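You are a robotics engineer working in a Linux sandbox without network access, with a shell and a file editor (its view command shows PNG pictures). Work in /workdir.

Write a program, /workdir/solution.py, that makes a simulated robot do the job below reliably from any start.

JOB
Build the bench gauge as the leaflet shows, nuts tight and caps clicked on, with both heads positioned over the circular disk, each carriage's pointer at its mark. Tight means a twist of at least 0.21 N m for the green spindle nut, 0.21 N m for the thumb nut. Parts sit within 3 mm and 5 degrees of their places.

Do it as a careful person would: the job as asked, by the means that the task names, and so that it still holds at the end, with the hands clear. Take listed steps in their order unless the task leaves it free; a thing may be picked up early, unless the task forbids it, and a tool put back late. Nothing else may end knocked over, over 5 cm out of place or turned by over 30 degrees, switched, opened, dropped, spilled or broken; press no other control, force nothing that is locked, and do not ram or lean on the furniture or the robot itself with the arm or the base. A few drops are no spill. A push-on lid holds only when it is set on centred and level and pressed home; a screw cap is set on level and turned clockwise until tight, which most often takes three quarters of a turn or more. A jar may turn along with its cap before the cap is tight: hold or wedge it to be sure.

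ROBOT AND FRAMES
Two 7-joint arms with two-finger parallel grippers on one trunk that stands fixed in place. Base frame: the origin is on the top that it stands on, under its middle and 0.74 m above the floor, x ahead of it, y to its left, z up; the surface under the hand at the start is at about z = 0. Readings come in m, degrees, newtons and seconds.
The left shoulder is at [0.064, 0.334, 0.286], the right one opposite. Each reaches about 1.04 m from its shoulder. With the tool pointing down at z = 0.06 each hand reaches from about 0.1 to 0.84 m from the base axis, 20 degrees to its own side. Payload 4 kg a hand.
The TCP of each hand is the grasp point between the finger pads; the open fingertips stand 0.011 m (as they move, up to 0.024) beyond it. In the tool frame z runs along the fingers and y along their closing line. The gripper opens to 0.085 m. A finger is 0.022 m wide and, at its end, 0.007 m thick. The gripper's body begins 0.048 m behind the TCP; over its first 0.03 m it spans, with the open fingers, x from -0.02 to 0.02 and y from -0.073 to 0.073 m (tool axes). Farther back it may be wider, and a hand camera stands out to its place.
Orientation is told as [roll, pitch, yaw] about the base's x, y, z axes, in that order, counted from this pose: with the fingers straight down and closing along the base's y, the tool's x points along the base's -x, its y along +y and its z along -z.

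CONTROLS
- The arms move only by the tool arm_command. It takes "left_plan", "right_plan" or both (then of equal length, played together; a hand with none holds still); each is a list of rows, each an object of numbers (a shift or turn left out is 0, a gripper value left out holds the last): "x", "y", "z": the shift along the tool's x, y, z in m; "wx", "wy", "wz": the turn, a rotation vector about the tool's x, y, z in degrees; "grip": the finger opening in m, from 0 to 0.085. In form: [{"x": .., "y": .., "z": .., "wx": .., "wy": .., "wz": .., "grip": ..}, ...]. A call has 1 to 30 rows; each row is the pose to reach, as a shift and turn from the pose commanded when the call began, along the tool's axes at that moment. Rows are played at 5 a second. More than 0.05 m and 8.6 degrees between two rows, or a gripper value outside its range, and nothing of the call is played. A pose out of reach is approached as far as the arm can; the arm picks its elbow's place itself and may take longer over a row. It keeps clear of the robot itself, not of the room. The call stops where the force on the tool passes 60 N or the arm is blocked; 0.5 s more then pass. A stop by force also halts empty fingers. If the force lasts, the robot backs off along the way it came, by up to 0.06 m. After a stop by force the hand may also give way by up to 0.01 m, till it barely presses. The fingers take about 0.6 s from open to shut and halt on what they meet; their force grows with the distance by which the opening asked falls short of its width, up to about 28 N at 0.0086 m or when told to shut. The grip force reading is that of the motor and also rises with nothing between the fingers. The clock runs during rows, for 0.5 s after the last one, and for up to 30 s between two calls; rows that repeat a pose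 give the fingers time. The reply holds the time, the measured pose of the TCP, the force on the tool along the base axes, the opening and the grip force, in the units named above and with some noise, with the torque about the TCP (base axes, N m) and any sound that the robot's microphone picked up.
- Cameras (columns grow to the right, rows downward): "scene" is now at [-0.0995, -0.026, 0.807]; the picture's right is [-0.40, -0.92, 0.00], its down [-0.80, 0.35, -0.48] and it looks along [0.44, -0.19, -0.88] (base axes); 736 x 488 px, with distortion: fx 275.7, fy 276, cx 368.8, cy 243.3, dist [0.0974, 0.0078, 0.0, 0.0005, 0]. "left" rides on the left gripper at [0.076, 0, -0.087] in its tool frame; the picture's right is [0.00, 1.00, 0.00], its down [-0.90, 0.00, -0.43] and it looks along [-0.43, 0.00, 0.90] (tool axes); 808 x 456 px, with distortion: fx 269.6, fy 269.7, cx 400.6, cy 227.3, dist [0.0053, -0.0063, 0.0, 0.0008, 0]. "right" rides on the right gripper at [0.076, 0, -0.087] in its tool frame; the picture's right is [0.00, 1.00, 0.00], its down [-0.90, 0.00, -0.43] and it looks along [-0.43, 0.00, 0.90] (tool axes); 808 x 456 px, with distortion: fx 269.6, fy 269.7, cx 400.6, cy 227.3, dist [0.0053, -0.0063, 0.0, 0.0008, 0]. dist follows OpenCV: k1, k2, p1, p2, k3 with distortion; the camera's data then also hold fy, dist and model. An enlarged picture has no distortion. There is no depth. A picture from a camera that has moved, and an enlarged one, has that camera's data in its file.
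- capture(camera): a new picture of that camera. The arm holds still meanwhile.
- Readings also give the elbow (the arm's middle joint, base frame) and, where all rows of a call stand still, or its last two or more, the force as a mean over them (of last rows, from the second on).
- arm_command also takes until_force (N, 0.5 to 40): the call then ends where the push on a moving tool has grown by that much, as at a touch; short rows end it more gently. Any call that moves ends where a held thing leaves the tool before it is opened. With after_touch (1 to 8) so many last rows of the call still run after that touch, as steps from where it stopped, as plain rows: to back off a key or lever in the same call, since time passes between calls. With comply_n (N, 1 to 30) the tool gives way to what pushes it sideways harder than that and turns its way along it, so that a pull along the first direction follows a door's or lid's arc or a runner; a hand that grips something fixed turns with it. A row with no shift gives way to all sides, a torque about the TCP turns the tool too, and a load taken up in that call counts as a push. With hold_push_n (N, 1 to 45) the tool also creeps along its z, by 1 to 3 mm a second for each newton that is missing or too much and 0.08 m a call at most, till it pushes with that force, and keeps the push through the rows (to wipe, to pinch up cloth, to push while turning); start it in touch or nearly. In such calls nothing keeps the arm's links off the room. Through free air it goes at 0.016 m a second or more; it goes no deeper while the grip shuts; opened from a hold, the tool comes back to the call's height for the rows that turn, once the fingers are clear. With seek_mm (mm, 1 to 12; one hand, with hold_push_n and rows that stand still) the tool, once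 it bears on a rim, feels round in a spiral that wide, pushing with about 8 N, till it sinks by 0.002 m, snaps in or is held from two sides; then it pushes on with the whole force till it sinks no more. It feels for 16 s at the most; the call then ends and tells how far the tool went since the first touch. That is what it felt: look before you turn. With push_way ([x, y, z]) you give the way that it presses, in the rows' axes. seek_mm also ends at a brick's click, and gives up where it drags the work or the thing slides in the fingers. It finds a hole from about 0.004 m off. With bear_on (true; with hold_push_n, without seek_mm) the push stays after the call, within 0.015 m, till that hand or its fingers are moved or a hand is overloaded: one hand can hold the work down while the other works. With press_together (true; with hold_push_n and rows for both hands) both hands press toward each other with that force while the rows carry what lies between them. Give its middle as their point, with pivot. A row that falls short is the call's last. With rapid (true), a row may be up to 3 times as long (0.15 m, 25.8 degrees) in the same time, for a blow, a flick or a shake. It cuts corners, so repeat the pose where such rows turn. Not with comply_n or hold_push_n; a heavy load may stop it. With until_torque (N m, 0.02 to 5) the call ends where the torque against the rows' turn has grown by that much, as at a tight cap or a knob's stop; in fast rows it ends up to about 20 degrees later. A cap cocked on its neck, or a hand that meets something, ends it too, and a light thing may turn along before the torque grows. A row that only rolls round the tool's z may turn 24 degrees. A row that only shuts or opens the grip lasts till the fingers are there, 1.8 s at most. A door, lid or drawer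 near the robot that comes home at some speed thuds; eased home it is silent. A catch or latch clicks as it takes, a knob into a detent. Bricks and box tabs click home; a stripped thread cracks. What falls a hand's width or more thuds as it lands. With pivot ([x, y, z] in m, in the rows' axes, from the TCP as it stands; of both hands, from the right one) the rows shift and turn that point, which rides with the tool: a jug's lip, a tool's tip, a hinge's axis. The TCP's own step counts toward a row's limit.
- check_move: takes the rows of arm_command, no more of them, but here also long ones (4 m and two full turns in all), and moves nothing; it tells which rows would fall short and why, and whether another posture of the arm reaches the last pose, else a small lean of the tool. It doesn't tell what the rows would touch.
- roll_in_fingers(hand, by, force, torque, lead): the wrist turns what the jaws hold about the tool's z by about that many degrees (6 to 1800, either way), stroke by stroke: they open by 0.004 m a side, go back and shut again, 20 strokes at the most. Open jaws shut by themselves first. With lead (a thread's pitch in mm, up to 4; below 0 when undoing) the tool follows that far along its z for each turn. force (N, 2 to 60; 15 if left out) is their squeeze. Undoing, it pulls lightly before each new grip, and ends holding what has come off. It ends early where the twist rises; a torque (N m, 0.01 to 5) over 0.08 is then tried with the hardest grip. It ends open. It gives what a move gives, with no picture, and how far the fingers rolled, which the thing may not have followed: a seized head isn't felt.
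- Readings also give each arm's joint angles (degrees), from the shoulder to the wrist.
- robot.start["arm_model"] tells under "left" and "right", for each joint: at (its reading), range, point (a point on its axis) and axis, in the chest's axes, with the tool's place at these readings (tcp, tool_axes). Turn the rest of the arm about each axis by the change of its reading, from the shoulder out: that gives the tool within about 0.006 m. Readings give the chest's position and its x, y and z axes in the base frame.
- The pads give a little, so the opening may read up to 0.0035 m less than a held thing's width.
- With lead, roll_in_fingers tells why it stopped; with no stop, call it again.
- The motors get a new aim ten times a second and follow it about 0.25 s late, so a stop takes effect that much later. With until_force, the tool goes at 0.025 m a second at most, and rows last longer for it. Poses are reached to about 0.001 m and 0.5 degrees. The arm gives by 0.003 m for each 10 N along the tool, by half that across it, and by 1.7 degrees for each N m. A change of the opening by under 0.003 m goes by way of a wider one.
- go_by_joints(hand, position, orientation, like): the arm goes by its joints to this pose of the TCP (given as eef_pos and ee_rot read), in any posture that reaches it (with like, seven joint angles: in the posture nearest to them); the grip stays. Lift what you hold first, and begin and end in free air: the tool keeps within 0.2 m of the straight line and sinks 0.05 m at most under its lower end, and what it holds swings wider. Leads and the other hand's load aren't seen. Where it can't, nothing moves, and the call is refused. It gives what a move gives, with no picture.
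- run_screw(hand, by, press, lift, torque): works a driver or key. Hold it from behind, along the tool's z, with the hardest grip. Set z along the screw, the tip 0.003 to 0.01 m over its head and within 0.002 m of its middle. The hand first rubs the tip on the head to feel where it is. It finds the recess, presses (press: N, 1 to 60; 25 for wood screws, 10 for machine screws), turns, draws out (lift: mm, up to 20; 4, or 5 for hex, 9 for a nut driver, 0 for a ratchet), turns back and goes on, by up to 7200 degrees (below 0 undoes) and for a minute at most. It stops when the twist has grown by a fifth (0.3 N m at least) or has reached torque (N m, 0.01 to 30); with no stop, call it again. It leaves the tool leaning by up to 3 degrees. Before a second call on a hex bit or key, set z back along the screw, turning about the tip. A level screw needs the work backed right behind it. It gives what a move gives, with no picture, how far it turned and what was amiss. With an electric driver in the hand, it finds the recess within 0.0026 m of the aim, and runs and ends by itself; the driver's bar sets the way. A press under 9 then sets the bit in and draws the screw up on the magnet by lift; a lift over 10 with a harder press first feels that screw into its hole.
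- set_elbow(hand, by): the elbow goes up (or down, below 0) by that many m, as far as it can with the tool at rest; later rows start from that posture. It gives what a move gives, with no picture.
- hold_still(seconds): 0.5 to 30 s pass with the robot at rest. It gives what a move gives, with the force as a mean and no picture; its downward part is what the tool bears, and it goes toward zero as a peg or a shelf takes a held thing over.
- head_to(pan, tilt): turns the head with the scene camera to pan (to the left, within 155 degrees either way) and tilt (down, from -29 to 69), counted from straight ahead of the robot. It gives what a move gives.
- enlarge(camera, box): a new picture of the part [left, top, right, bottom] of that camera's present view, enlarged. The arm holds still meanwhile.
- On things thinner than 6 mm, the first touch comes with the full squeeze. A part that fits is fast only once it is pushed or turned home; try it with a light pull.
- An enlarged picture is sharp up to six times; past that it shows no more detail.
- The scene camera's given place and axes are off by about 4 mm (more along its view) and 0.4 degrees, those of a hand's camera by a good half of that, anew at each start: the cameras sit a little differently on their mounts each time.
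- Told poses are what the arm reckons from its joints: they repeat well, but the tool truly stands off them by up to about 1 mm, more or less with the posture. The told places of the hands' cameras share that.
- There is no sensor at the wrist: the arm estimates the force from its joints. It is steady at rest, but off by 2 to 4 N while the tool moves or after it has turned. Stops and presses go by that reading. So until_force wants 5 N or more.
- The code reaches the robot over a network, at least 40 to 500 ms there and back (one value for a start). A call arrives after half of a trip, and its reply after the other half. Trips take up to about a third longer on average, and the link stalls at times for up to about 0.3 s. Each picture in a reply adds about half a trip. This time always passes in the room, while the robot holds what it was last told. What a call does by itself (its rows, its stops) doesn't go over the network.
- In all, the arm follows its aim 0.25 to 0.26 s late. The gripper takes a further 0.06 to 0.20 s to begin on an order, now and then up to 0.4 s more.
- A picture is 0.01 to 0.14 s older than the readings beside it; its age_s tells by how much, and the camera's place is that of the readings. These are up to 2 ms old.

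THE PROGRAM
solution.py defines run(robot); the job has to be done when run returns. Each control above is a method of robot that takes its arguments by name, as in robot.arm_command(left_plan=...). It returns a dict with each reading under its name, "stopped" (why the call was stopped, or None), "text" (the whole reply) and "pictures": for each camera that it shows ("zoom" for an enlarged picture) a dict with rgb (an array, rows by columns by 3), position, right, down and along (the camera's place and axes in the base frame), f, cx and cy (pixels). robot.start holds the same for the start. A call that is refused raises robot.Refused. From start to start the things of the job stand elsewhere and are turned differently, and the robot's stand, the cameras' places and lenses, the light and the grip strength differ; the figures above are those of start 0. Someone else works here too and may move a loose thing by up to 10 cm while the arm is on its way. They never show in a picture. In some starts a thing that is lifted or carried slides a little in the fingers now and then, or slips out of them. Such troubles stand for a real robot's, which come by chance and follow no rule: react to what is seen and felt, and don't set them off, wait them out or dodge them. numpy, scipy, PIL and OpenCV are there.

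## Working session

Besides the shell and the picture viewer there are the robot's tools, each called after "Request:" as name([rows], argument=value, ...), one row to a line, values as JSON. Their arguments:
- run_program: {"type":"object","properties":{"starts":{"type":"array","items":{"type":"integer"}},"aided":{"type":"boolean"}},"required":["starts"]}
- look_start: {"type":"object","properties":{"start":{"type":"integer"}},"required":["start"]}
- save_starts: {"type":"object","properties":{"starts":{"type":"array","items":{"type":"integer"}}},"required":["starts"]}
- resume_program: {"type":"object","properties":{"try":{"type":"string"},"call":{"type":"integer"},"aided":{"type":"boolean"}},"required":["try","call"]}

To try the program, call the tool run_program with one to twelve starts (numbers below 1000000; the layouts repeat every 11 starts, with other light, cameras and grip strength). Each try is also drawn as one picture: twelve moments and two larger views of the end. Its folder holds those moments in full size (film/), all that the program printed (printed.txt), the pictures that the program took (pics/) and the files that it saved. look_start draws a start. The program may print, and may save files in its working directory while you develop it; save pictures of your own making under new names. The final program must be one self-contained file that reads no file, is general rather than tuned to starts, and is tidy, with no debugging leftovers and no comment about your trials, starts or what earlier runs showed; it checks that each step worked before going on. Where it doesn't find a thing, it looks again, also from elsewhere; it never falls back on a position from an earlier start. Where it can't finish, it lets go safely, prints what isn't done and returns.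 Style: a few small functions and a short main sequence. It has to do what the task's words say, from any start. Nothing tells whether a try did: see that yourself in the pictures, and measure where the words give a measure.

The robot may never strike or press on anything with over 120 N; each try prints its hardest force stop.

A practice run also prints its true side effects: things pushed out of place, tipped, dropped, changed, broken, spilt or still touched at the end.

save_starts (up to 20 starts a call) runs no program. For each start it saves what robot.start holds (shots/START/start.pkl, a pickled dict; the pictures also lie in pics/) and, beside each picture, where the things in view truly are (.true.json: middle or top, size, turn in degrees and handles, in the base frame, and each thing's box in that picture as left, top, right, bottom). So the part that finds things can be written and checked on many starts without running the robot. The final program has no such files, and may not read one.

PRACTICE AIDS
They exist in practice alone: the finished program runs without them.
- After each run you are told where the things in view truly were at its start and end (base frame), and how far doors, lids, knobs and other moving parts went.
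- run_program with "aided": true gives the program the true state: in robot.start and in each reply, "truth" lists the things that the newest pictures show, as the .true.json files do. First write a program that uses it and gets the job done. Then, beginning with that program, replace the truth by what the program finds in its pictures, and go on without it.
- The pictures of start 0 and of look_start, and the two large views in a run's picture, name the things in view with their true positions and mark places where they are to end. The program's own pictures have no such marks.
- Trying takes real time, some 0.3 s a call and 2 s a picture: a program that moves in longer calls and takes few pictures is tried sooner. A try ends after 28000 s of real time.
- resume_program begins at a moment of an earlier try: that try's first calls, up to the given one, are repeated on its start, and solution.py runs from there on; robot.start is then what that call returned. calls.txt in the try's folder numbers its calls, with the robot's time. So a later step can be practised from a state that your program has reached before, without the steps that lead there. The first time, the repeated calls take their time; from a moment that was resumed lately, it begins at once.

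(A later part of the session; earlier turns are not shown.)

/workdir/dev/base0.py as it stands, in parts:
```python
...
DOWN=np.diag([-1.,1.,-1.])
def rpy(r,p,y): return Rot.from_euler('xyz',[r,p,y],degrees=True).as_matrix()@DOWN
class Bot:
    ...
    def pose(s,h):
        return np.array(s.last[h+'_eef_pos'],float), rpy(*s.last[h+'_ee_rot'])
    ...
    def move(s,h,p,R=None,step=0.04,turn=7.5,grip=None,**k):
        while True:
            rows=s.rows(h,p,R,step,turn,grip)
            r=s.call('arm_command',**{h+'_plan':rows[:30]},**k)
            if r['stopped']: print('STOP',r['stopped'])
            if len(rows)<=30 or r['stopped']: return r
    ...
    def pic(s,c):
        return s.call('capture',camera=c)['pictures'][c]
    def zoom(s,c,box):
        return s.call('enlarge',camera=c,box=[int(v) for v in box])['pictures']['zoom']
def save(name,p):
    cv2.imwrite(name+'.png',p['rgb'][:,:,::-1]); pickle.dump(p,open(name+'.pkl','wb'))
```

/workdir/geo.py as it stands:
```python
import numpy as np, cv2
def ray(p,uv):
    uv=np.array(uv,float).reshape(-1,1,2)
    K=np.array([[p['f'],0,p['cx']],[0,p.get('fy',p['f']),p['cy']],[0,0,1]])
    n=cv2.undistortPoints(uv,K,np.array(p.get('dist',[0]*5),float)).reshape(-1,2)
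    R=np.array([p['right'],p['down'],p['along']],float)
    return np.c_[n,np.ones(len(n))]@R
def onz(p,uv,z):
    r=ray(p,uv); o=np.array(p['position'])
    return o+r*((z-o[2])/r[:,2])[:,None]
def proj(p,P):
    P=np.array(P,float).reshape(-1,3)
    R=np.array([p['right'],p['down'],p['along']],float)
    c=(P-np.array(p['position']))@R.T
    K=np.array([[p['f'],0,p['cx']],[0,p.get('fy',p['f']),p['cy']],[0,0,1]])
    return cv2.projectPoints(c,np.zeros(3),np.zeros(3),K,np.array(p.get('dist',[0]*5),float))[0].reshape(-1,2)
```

View /workdir/view/l0.png

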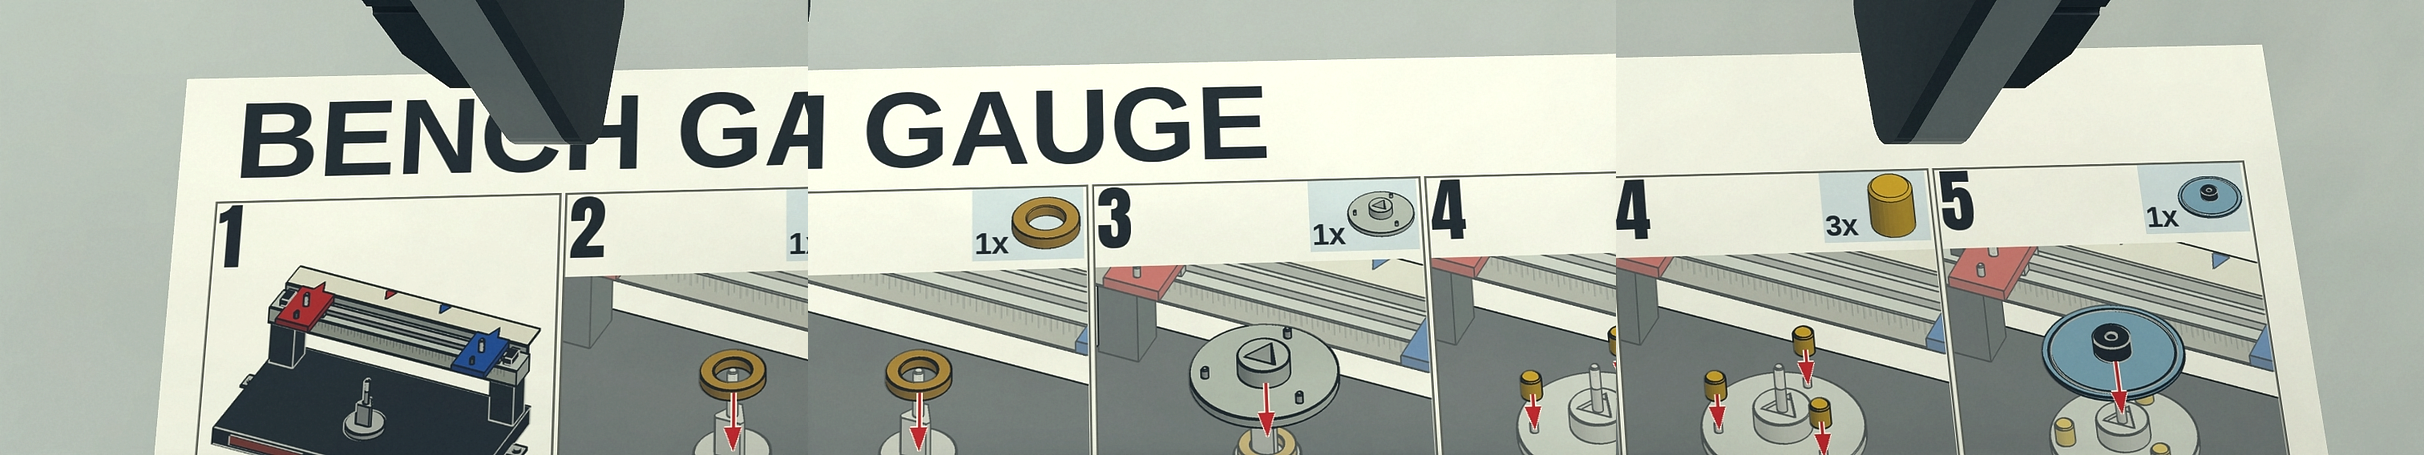

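View /workdir/view/l1.png

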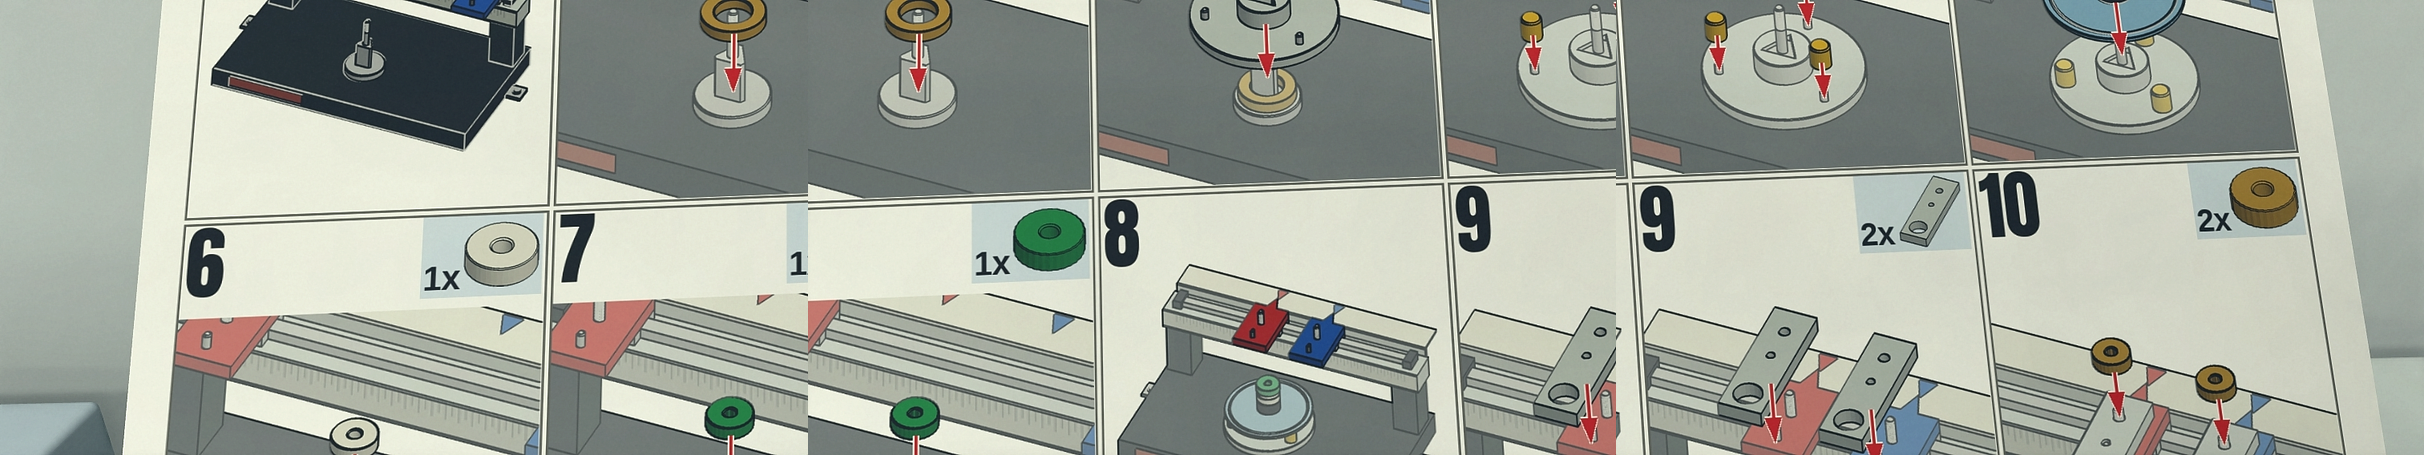

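View /workdir/view/l2.png

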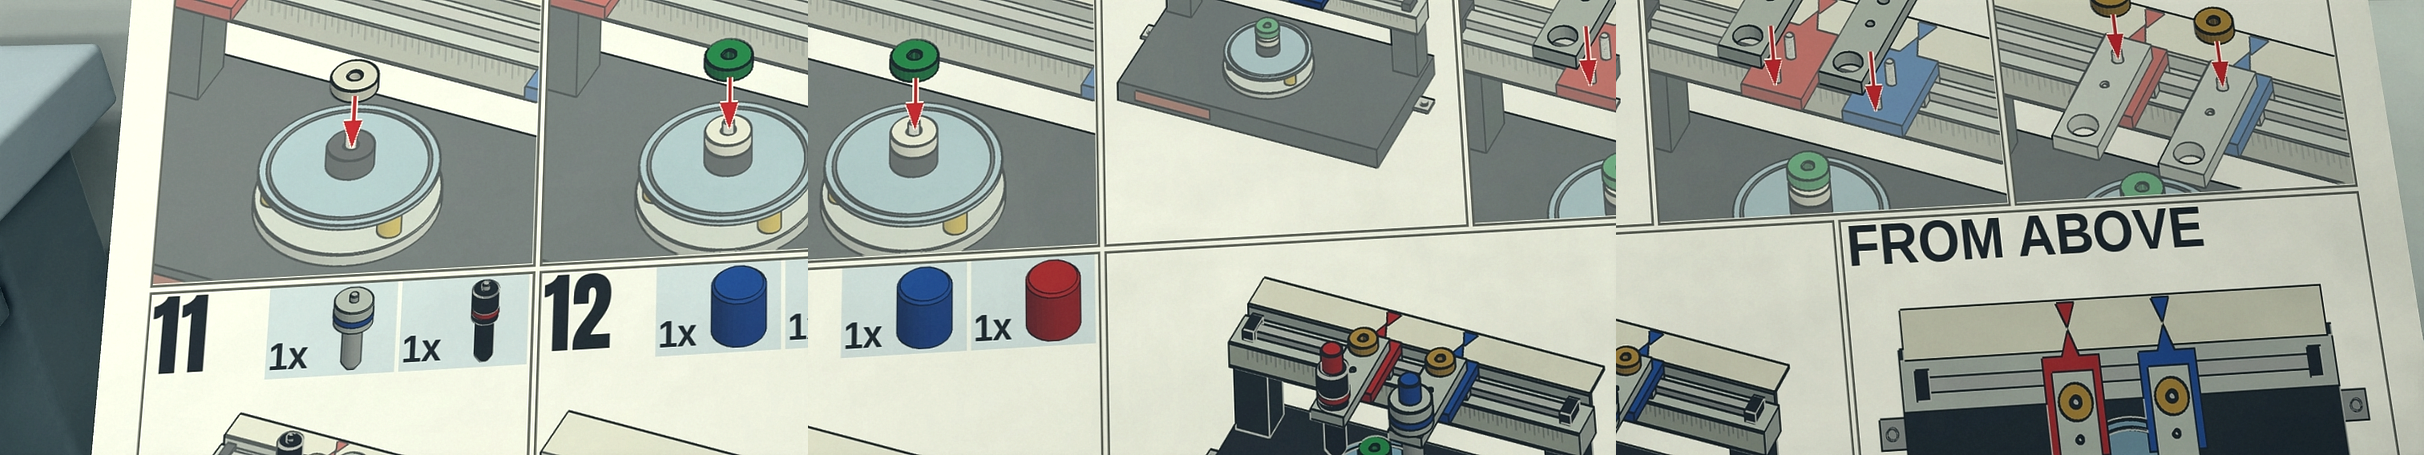

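```bash
cd /workdir; cat geo.py >> dev/base0.py; cat >> dev/base0.py <<'E'
CAM=np.array([0.076,0,-0.087]); ALONG=np.array([-0.4305,0,0.9026])
def look(b,h,target,dist,yaw,pitch,size=None,name=None,off=8):
    """camera looks at target; tool pitch about tool y"""
    R=Rot.from_euler('z',yaw,degrees=True).as_matrix()@Rot.from_euler('y',pitch,degrees=True).as_matrix()@DOWN
    a=Rot.from_euler('y',off,degrees=True).as_matrix()@ALONG
    p=np.array(target)-R@a*dist-R@CAM
    r=b.move(h,p,R)
    if 'out of reach' in r['text']: print('unreach',name,[l for l in r['text'].split('\n') if 'reach' in l])
    return zoom_at(b,h,target,size,name)
def zoom_at(b,h,target,size,name=None):
    p,R=b.pose(h); i=b.r.start['pictures'][h]
    cam=dict(position=p+R@CAM,right=R@[0,1,0],down=R@[-0.9026,0,-0.4305],along=R@ALONG,f=i['f'],cx=i['cx'],cy=i['cy'])
    if size is None: z=b.pic(h)
    else:
        uv=proj(cam,target)[0]; d=(np.array(target)-cam['position'])@cam['along']
        hh=max(38,size/2*i['f']/d); hw=hh*808/456
        z=b.zoom(h,[max(0,uv[0]-hw),max(0,uv[1]-hh),min(808,uv[0]+hw),min(456,uv[1]+hh)])
    if name: save(name,z)
    return z
E
cat dev/base0.py > solution.py; cat >> solution.py <<'E'
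def run(robot):
    b=Bot(robot)
    print(robot.start.get('truth'))
    b.move('left',[0.35,0.25,0.40],rpy(0,0,0))
    S=np.array([0.33,-0.17,0.06])
    b.move('right',[0.36,-0.2,0.33],rpy(0,0,0))
    look(b,'right',S,0.33,0,20,None,'g0')
    look(b,'right',S,0.33,0,20,0.12,'g0z')
    zoom_at(b,'right',[0.25,-0.305,0.15],0.12,'g0r')
    zoom_at(b,'right',[0.25,-0.035,0.15],0.12,'g0b')
    b.move('right',[0.36,-0.2,0.33],rpy(0,0,90))
    look(b,'right',S,0.30,90,0,None,'g1')
    zoom_at(b,'right',S,0.12,'g1z')
    zoom_at(b,'right',[0.25,-0.305,0.15],0.12,'g1r')
    b.move('right',[0.42,-0.17,0.30],rpy(0,0,179))
    look(b,'right',S,0.26,179,-10,None,'g2')
    zoom_at(b,'right',S,0.12,'g2z')
    look(b,'right',S+[0,0,0.03],0.3,179,-40,None,'g3')
    zoom_at(b,'right',S,0.12,'g3z')
    zoom_at(b,'right',[0.25,-0.305,0.15],0.10,'g3r')
    zoom_at(b,'right',[0.25,-0.035,0.15],0.10,'g3b')
    b.move('right',[0.42,-0.17,0.30],rpy(0,0,179))
    b.move('right',[0.30,-0.64,0.36],rpy(0,0,179))
    R=Rot.from_euler('y',35,degrees=True).as_matrix()@rpy(0,0,179)
    r=b.move('right',[0.13,-0.64,0.28],R)
    zoom_at(b,'right',[0.0,-0.75,0.05],0.10,'lf0')
    zoom_at(b,'right',[0.0,-0.53,0.05],0.10,'lf1')
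E
```

```text
(no output)
```

Request:
run_program(starts=[0], aided=true)

```text
start 0: the program ran to its end; ended at 25 s after 27 calls; force stops 0; side effects: none; picture: runs/006_start0/film.png
truly, at the start (base frame, m): brass spacer ring middle [0.482, -0.213, 0.005], turned 149.0 degrees; small turntable middle [0.433, -0.516, 0.014], turned -126.0 degrees; disk rest middle [0.25, -0.442, 0.009], turned 99.0 degrees; disk rest middle [0.502, -0.308, 0.009], turned -5.0 degrees; disk rest middle [0.276, -0.391, 0.009], turned 25.0 degrees; small circular disk middle [0.389, 0.133, 0.01], turned 87.0 degrees; clamp collar middle [0.482, -0.028, 0.005], turned -81.0 degrees; small arm head middle [0.228, 0.144, 0.055], turned -18.0 degrees; head bracket middle [0.253, -0.649, 0.006], turned 51.0 degrees; small sensor head middle [0.212, 0.248, 0.049], turned 138.0 degrees; green spindle nut middle [0.463, -0.134, 0.008], turned -65.0 degrees; thumb nut middle [0.286, 0.134, 0.008], turned 56.0 degrees; lamp cap middle [0.454, -0.286, 0.011], turned -76.0 degrees; thumb nut middle [0.453, 0.233, 0.008], turned -12.0 degrees; filter cap middle [0.446, -0.082, 0.011], turned -32.0 degrees; red carriage middle [0.248, -0.305, 0.148], slid to 0.0 (shut 0.0, open 0.105)
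truly, at the end (base frame, m): brass spacer ring middle [0.482, -0.213, 0.005], turned 149.0 degrees; small turntable middle [0.433, -0.516, 0.014], turned -126.0 degrees; disk rest middle [0.25, -0.442, 0.009], turned 99.0 degrees; disk rest middle [0.502, -0.308, 0.009], turned -5.0 degrees; disk rest middle [0.276, -0.391, 0.009], turned 25.0 degrees; small circular disk middle [0.389, 0.133, 0.01], turned 87.0 degrees; clamp collar middle [0.482, -0.028, 0.005], turned -81.0 degrees; head bracket middle [0.14, -0.439, 0.006], turned 89.0 degrees; small arm head middle [0.228, 0.144, 0.055], turned -18.0 degrees; head bracket middle [0.253, -0.649, 0.006], turned 51.0 degrees; small sensor head middle [0.212, 0.248, 0.049], turned 138.0 degrees; green spindle nut middle [0.463, -0.134, 0.008], turned -65.0 degrees; thumb nut middle [0.286, 0.134, 0.008], turned 56.0 degrees; lamp cap middle [0.454, -0.286, 0.011], turned -76.0 degrees; thumb nut middle [0.453, 0.233, 0.008], turned -12.0 degrees; filter cap middle [0.446, -0.082, 0.011], turned -32.0 degrees
truly, parts that move: red carriage slides from 0 (shut) to 105 (open) mm: 0 at the start, 0 to 0 on the way, 0 at the end; blue carriage slides from 0 (shut) to 105 (open) mm: 0 at the start, 0 to 0 on the way, 0 at the end
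[{'name': 'brass spacer ring', 'centre': [0.482, -0.213, 0.005], 'size': [0.048, 0.048, 0.01], 'yaw': 149.0, 'tilt': 0, 'foot_top_z': [0.0, 0.01]}, {'name': 'small turntable', 'centre': [0.433, -0.516, 0.014], 'size': [0.124, 0.124, 0.028], 'yaw': -126.0, 'tilt': 0, 'foot_top_z': [0.0, 0.028]}, {'name': 'disk rest', 'centre': [0.25, -0.442, 0.009], 'size': [0.016, 0.016, 0.018], 'yaw': 99.0, 'tilt': 0, 'foot_top_z': [0.0, 0.018]}, {'name': 'disk rest', 'centre': [0.502, -0.308, 0.009], 'size': [0.016, 0.016, 0.018], 'yaw': -5.0, 'tilt': 0, 'foot_top_z': [0.0, 0.018]}, {'name': 'disk rest', 'centre': [0.276, -0.391, 0.009], 'size': [0.016, 0.016, 0.018], 'yaw': 25.0, 'tilt': 0, 'foot_top_z': [0.0, 0.018]}, {'name': 'small circular disk', 'centre': [0.389, 0.133, 0.01], 'size': [0.12, 0.12, 0.02], 'yaw': 87.0, 'tilt': 0, 'foot_top_z': [0.0, 0.02]}, {'name': 'clamp collar', 'centre': [0.482, -0.028, 0.005], 'size': [0.032, 0.032, 0.01], 'yaw': -81.0, 'tilt': 0, 'foot_top_z': [0.0, 0.01]}, {'name': 'small arm head', 'centre': [0.228, 0.144, 0.055], 'size': [0.032, 0.032, 0.11], 'yaw': -18.0, 'tilt': 0, 'foot_top_z': [0.0, 0.11]}, {'name': 'head bracket', 'centre': [0.253, -0.649, 0.006], 'size': [0.036, 0.117, 0.012], 'yaw': 51.0, 'tilt': 0, 'foot_top_z': [0.0, 0.012]}, {'name': 'small sensor head', 'centre': [0.212, 0.248, 0.049], 'size': [0.044, 0.044, 0.098], 'yaw': 138.0, 'tilt': 0, 'foot_top_z': [0.0, 0.098]}, {'name': 'green spindle nut', 'centre': [0.463, -0.134, 0.008], 'size': [0.033, 0.033, 0.015], 'yaw': -65.0, 'tilt': 0, 'foot_top_z': [0.0, 0.015]}, {'name': 'thumb nut', 'centre': [0.286, 0.134, 0.008], 'size': [0.03, 0.03, 0.015], 'yaw': 56.0, 'tilt': 0, 'foot_top_z': [0.0, 0.015]}, {'name': 'lamp cap', 'centre': [0.454, -0.286, 0.011], 'size': [0.022, 0.022, 0.022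], 'yaw': -76.0, 'tilt': 0, 'foot_top_z': [0.0, 0.022]}, {'name': 'thumb nut', 'centre': [0.453, 0.233, 0.008], 'size': [0.03, 0.03, 0.015], 'yaw': -12.0, 'tilt': 0, 'foot_top_z': [0.0, 0.015]}, {'name': 'filter cap', 'centre': [0.446, -0.082, 0.011], 'size': [0.022, 0.022, 0.022], 'yaw': -32.0, 'tilt': 0, 'foot_top_z': [0.0, 0.022]}, {'name': 'red carriage', 'centre': [0.248, -0.305, 0.148], 'handles': [[0.265, -0.305, 0.149]], 'moves': 'slides', 'axis': [0.0, 1.0, 0.0], 'now': 0.0, 'shut_open': [0.0, 0.105]}]
```

```bash
cd /workdir; ls runs/006_start0; cat > mont.py <<'E'
import sys,cv2,numpy as np
def mont(files,out,cols=2,scale=1.0,gain=True):
    ims=[]
    for f in files:
        im=cv2.imread(f) if isinstance(f,str) else f
        if gain: im=cv2.convertScaleAbs(im,alpha=min(2.2,235/max(1,np.percentile(im,99))))
        c=np.zeros((456,808,3),np.uint8); 
        if im.shape[0]>456 or im.shape[1]>808:
            s=min(456/im.shape[0],808/im.shape[1]); im=cv2.resize(im,None,fx=s,fy=s,interpolation=cv2.INTER_AREA)
        c[:im.shape[0],:im.shape[1]]=im[:456,:808]
        if scale!=1: c=cv2.resize(c,None,fx=scale,fy=scale,interpolation=cv2.INTER_AREA)
        if isinstance(f,str): cv2.putText(c,f.split('/')[-1][:-4],(3,14),0,0.5,(0,255,255),1)
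        ims.append(c)
    while len(ims)%cols: ims.append(ims[0]*0)
    cv2.imwrite(out,np.vstack([np.hstack(ims[i:i+cols]) for i in range(0,len(ims),cols)]))
if __name__=='__main__':
    mont(sys.argv[3:],'view/m.png',int(sys.argv[1]),float(sys.argv[2]))
E
D=$(dirname $(find . -name g0z.png | tail -1)); echo $D; python3 mont.py 2 1 $D/{g0,g0z,g1z,g2z,g3,g3z}.png; cp view/m.png view/a.png;  python3 mont.py 2 1 $D/{g0b,g1r,g3r,g2,lf0,lf1}.png
```

```text
calls.txt
film
film.png
g0.pkl
g0.png
g0b.pkl
g0b.png
g0r.pkl
g0r.png
g0z.pkl
g0z.png
g1.pkl
g1.png
g1r.pkl
g1r.png
g1z.pkl
g1z.png
g2.pkl
g2.png
g2z.pkl
g2z.png
g3.pkl
g3.png
g3b.pkl
g3b.png
g3r.pkl
g3r.png
g3z.pkl
g3z.png
lf0.pkl
lf0.png
lf1.pkl
lf1.png
pics
printed.txt
solution.py
./runs/006_start0
```

View /workdir/view/a.png

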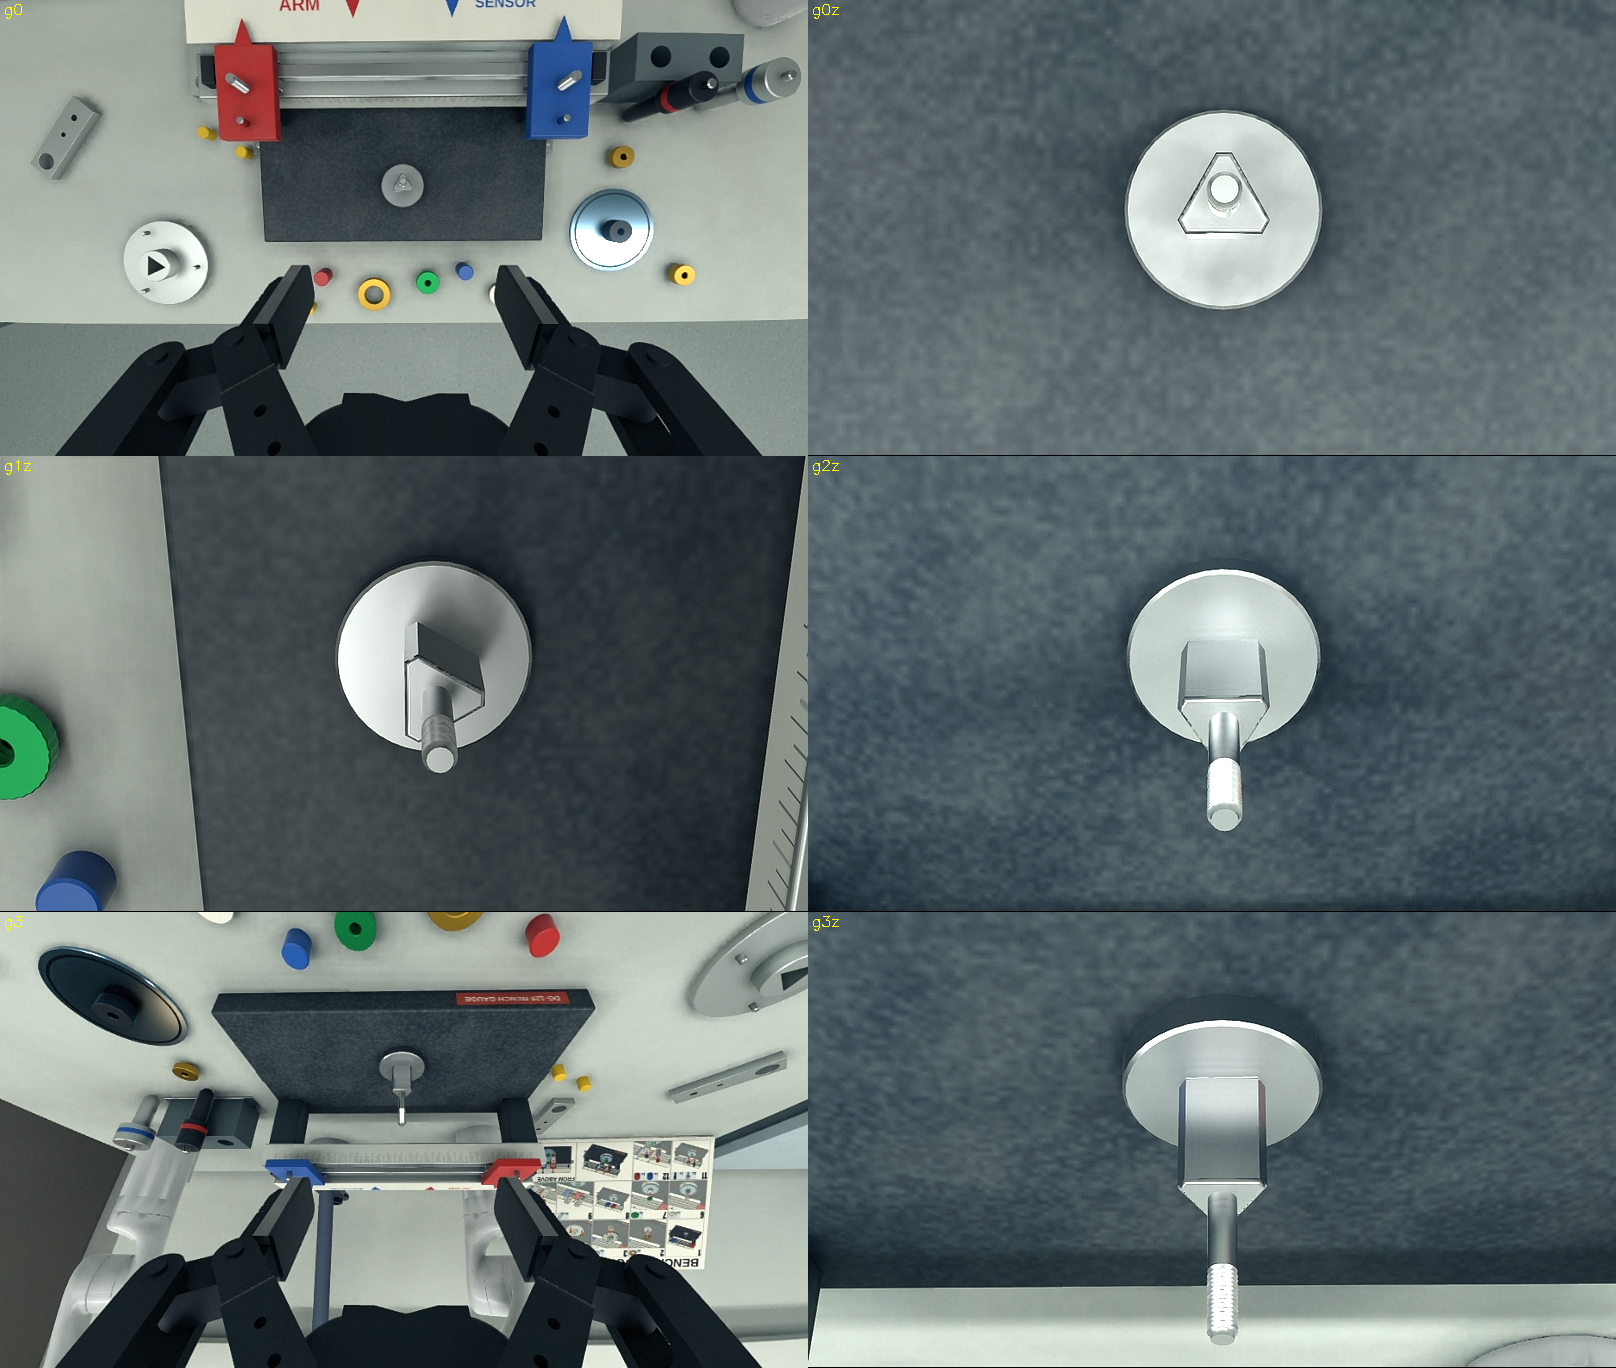

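View /workdir/view/m.png

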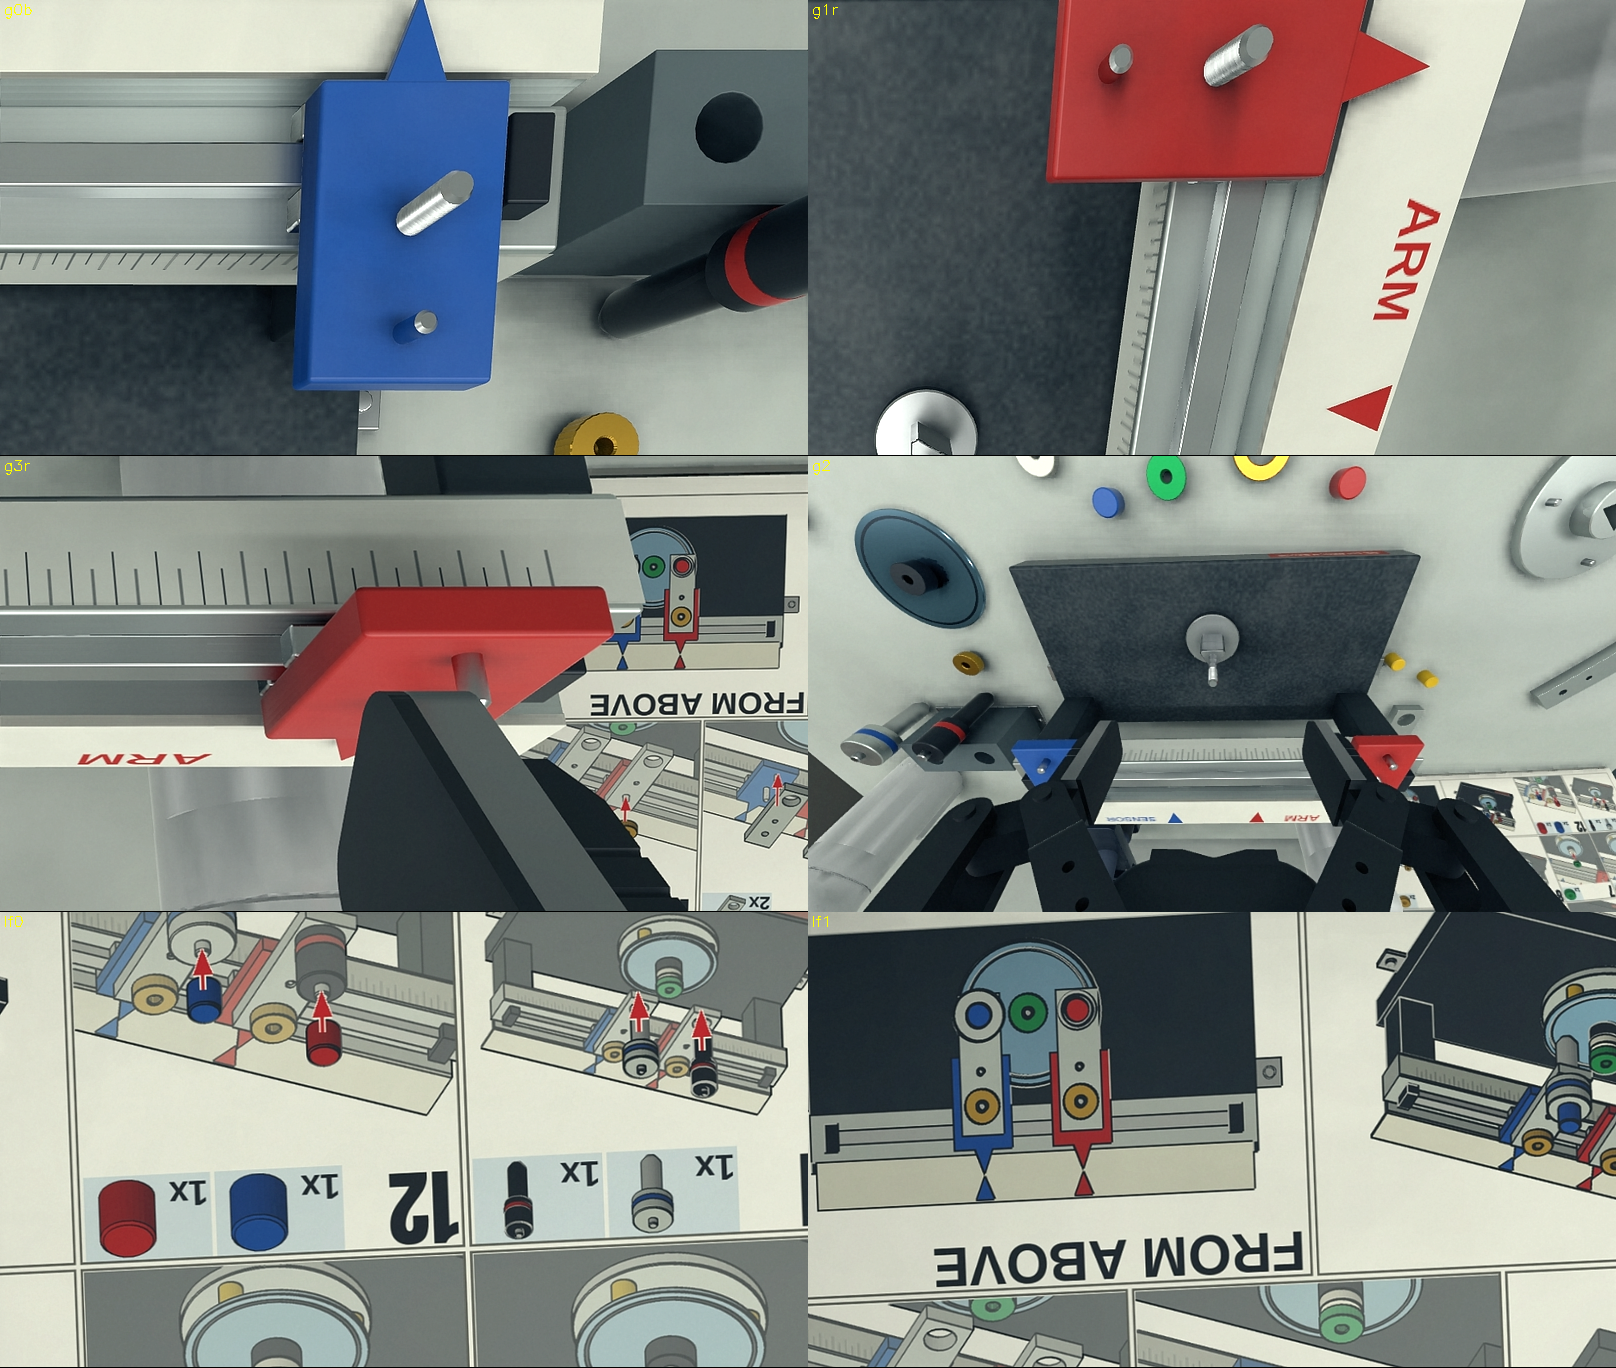

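```bash
cd /workdir; cat > tri.py <<'E'
import numpy as np,pickle
from geo import *
def L(d,n): return pickle.load(open(f'{d}/{n}.pkl','rb'))
def tri(obs):
    A=np.zeros((3,3));b=np.zeros(3)
    for p,uv in obs:
        r=ray(p,uv)[0]; r/=np.linalg.norm(r); M=np.eye(3)-np.outer(r,r); A+=M; b+=M@p['position']
    return np.linalg.solve(A,b)
E
python3 - <<'E'
from tri import *
from scipy.optimize import least_squares
from scipy.spatial.transform import Rotation as Rot
np.set_printoptions(precision=4,suppress=True)
d='runs/006_start0'
P={n:L(d,n) for n in 'g0 g0z g1z g2z g3z g0b g1r g3r g2 g3 g0r'.split()}
pts={'tip':[('g0z',(416,188)),('g1z',(440,303)),('g2z',(416,363)),('g3z',(415,427))],
'fl':[('g0z',(415.5,210)),('g1z',(433,201)),('g2z',(416,201)),('g3z',(414.5,175))],
'c1':[('g0',(265,241)),('g2',(611,99)),('g3',(595,94))],
'c2':[('g0',(542,239)),('g2',(203,111)),('g3',(212,98))],
'rstud':[('g0',(231,78)),('g1r',(448,41))],
'rpin':[('g0',(240,121)),('g1r',(313,58)),('g2',(586,310))],
'rptr':[('g0',(241,19)),('g1r',(622,66))],
'rmark':[('g0',(353,18)),('g1r',(519,409)),('g2',(448,356))],
'rc':[('g0',(281,140)),('g1r',(240,179)),('g3r',(359,173))],
}
def cor(p,x):
    R=np.array([p['right'],p['down'],p['along']]).T
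    q=dict(p); q['position']=p['position']+R@x[:3]; R=R@Rot.from_rotvec(x[3:6]).as_matrix()
    q['right'],q['down'],q['along']=R.T; return q
def f(x):
    r=[x[:3]/0.003*0.3,x[3:]/0.005*0.3]
    for k,o in pts.items():
        ob=[(cor(P[n],x),uv) for n,uv in o]; X=tri(ob)
        r+=[proj(p,X)[0]-uv for p,uv in ob]
    return np.concatenate(r)
s=least_squares(f,np.zeros(6),x_scale=1e-3,loss='soft_l1'); print(s.x, np.round(s.fun,1))
C={n:cor(p,s.x) for n,p in P.items()}
for k,o in pts.items(): print(k,tri([(C[n],uv) for n,uv in o]))
print('tri top',tri([(C['g0z'],(415,232)),(C['g2z'],(415.5,243)),(C['g3z'],(415,273))]))
print('tri foot',tri([(C['g0z'],(415,232)),(C['g2z'],(415.5,185)),(C['g3z'],(414.5,165))]))
pickle.dump(C,open('C0.pkl','wb'))
E
cat dev/base0.py > solution.py; cat >> solution.py <<'E'
def run(robot):
    b=Bot(robot)
    T={}
    for t in robot.start['truth']: T.setdefault(t['name'],[]).append(t)
    b.move('right',[0.40,-0.5,0.35],rpy(0,0,0))
    for n in ['small arm head','small sensor head']:
        c=np.array(T[n][0]['centre']); k=n.split()[1]
        b.move('left',[0.30,c[1],0.33],rpy(0,0,0))
        look(b,'left',c,0.3,0,15,0.16,k+'0')
        b.move('left',[0.33,c[1],0.30],rpy(0,0,-90))
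        look(b,'left',c,0.28,-90,-20,0.16,k+'1')
        b.move('left',[0.33,c[1],0.30],rpy(0,0,-179))
        look(b,'left',c,0.28,-179,-30,0.16,k+'2')
        b.move('left',[0.33,c[1],0.30],rpy(0,0,-90))
E
```

```text
[ 0.0001  0.0023 -0.0025  0.0036 -0.0095  0.0064] [ 0.   0.2 -0.2  0.2 -0.6  0.4  0.6  0.   0.1  0.2  0.4 -0.5  0.3  0.1
 -0.1  1.3  0.3  0.7 -0.1  1.5  0.7 -1.2  0.5 -0.1  1.2  0.  -0.1 -0.2
 -0.7 -0.2 -0.6  0.1 -0.6 -0.1 -0.  -0.1 -0.2 -0.   0.2 -0.7 -2.3 -0.7
  0.1  0.1 -0.2 -0.3 -1.1  0.2  0.9 -0.3 -0.3  0.8  1.1 -0.1 -2.1 -0.3
 -0.3  5.9 -0.4 -3.1]
tip [ 0.3239 -0.1692  0.1175]
fl [ 0.3239 -0.1695  0.0375]
c1 [ 0.396  -0.3586  0.0264]
c2 [0.3978 0.0196 0.024 ]
rstud [ 0.2466 -0.3039  0.1711]
rpin [ 0.2767 -0.3033  0.1632]
rptr [ 0.1932 -0.3016  0.1563]
rmark [ 0.1894 -0.2093  0.1485]
rc [ 0.2902 -0.2768  0.1523]
tri top [ 0.3316 -0.1695  0.0763]
tri foot [ 0.33   -0.1695  0.0394]
```

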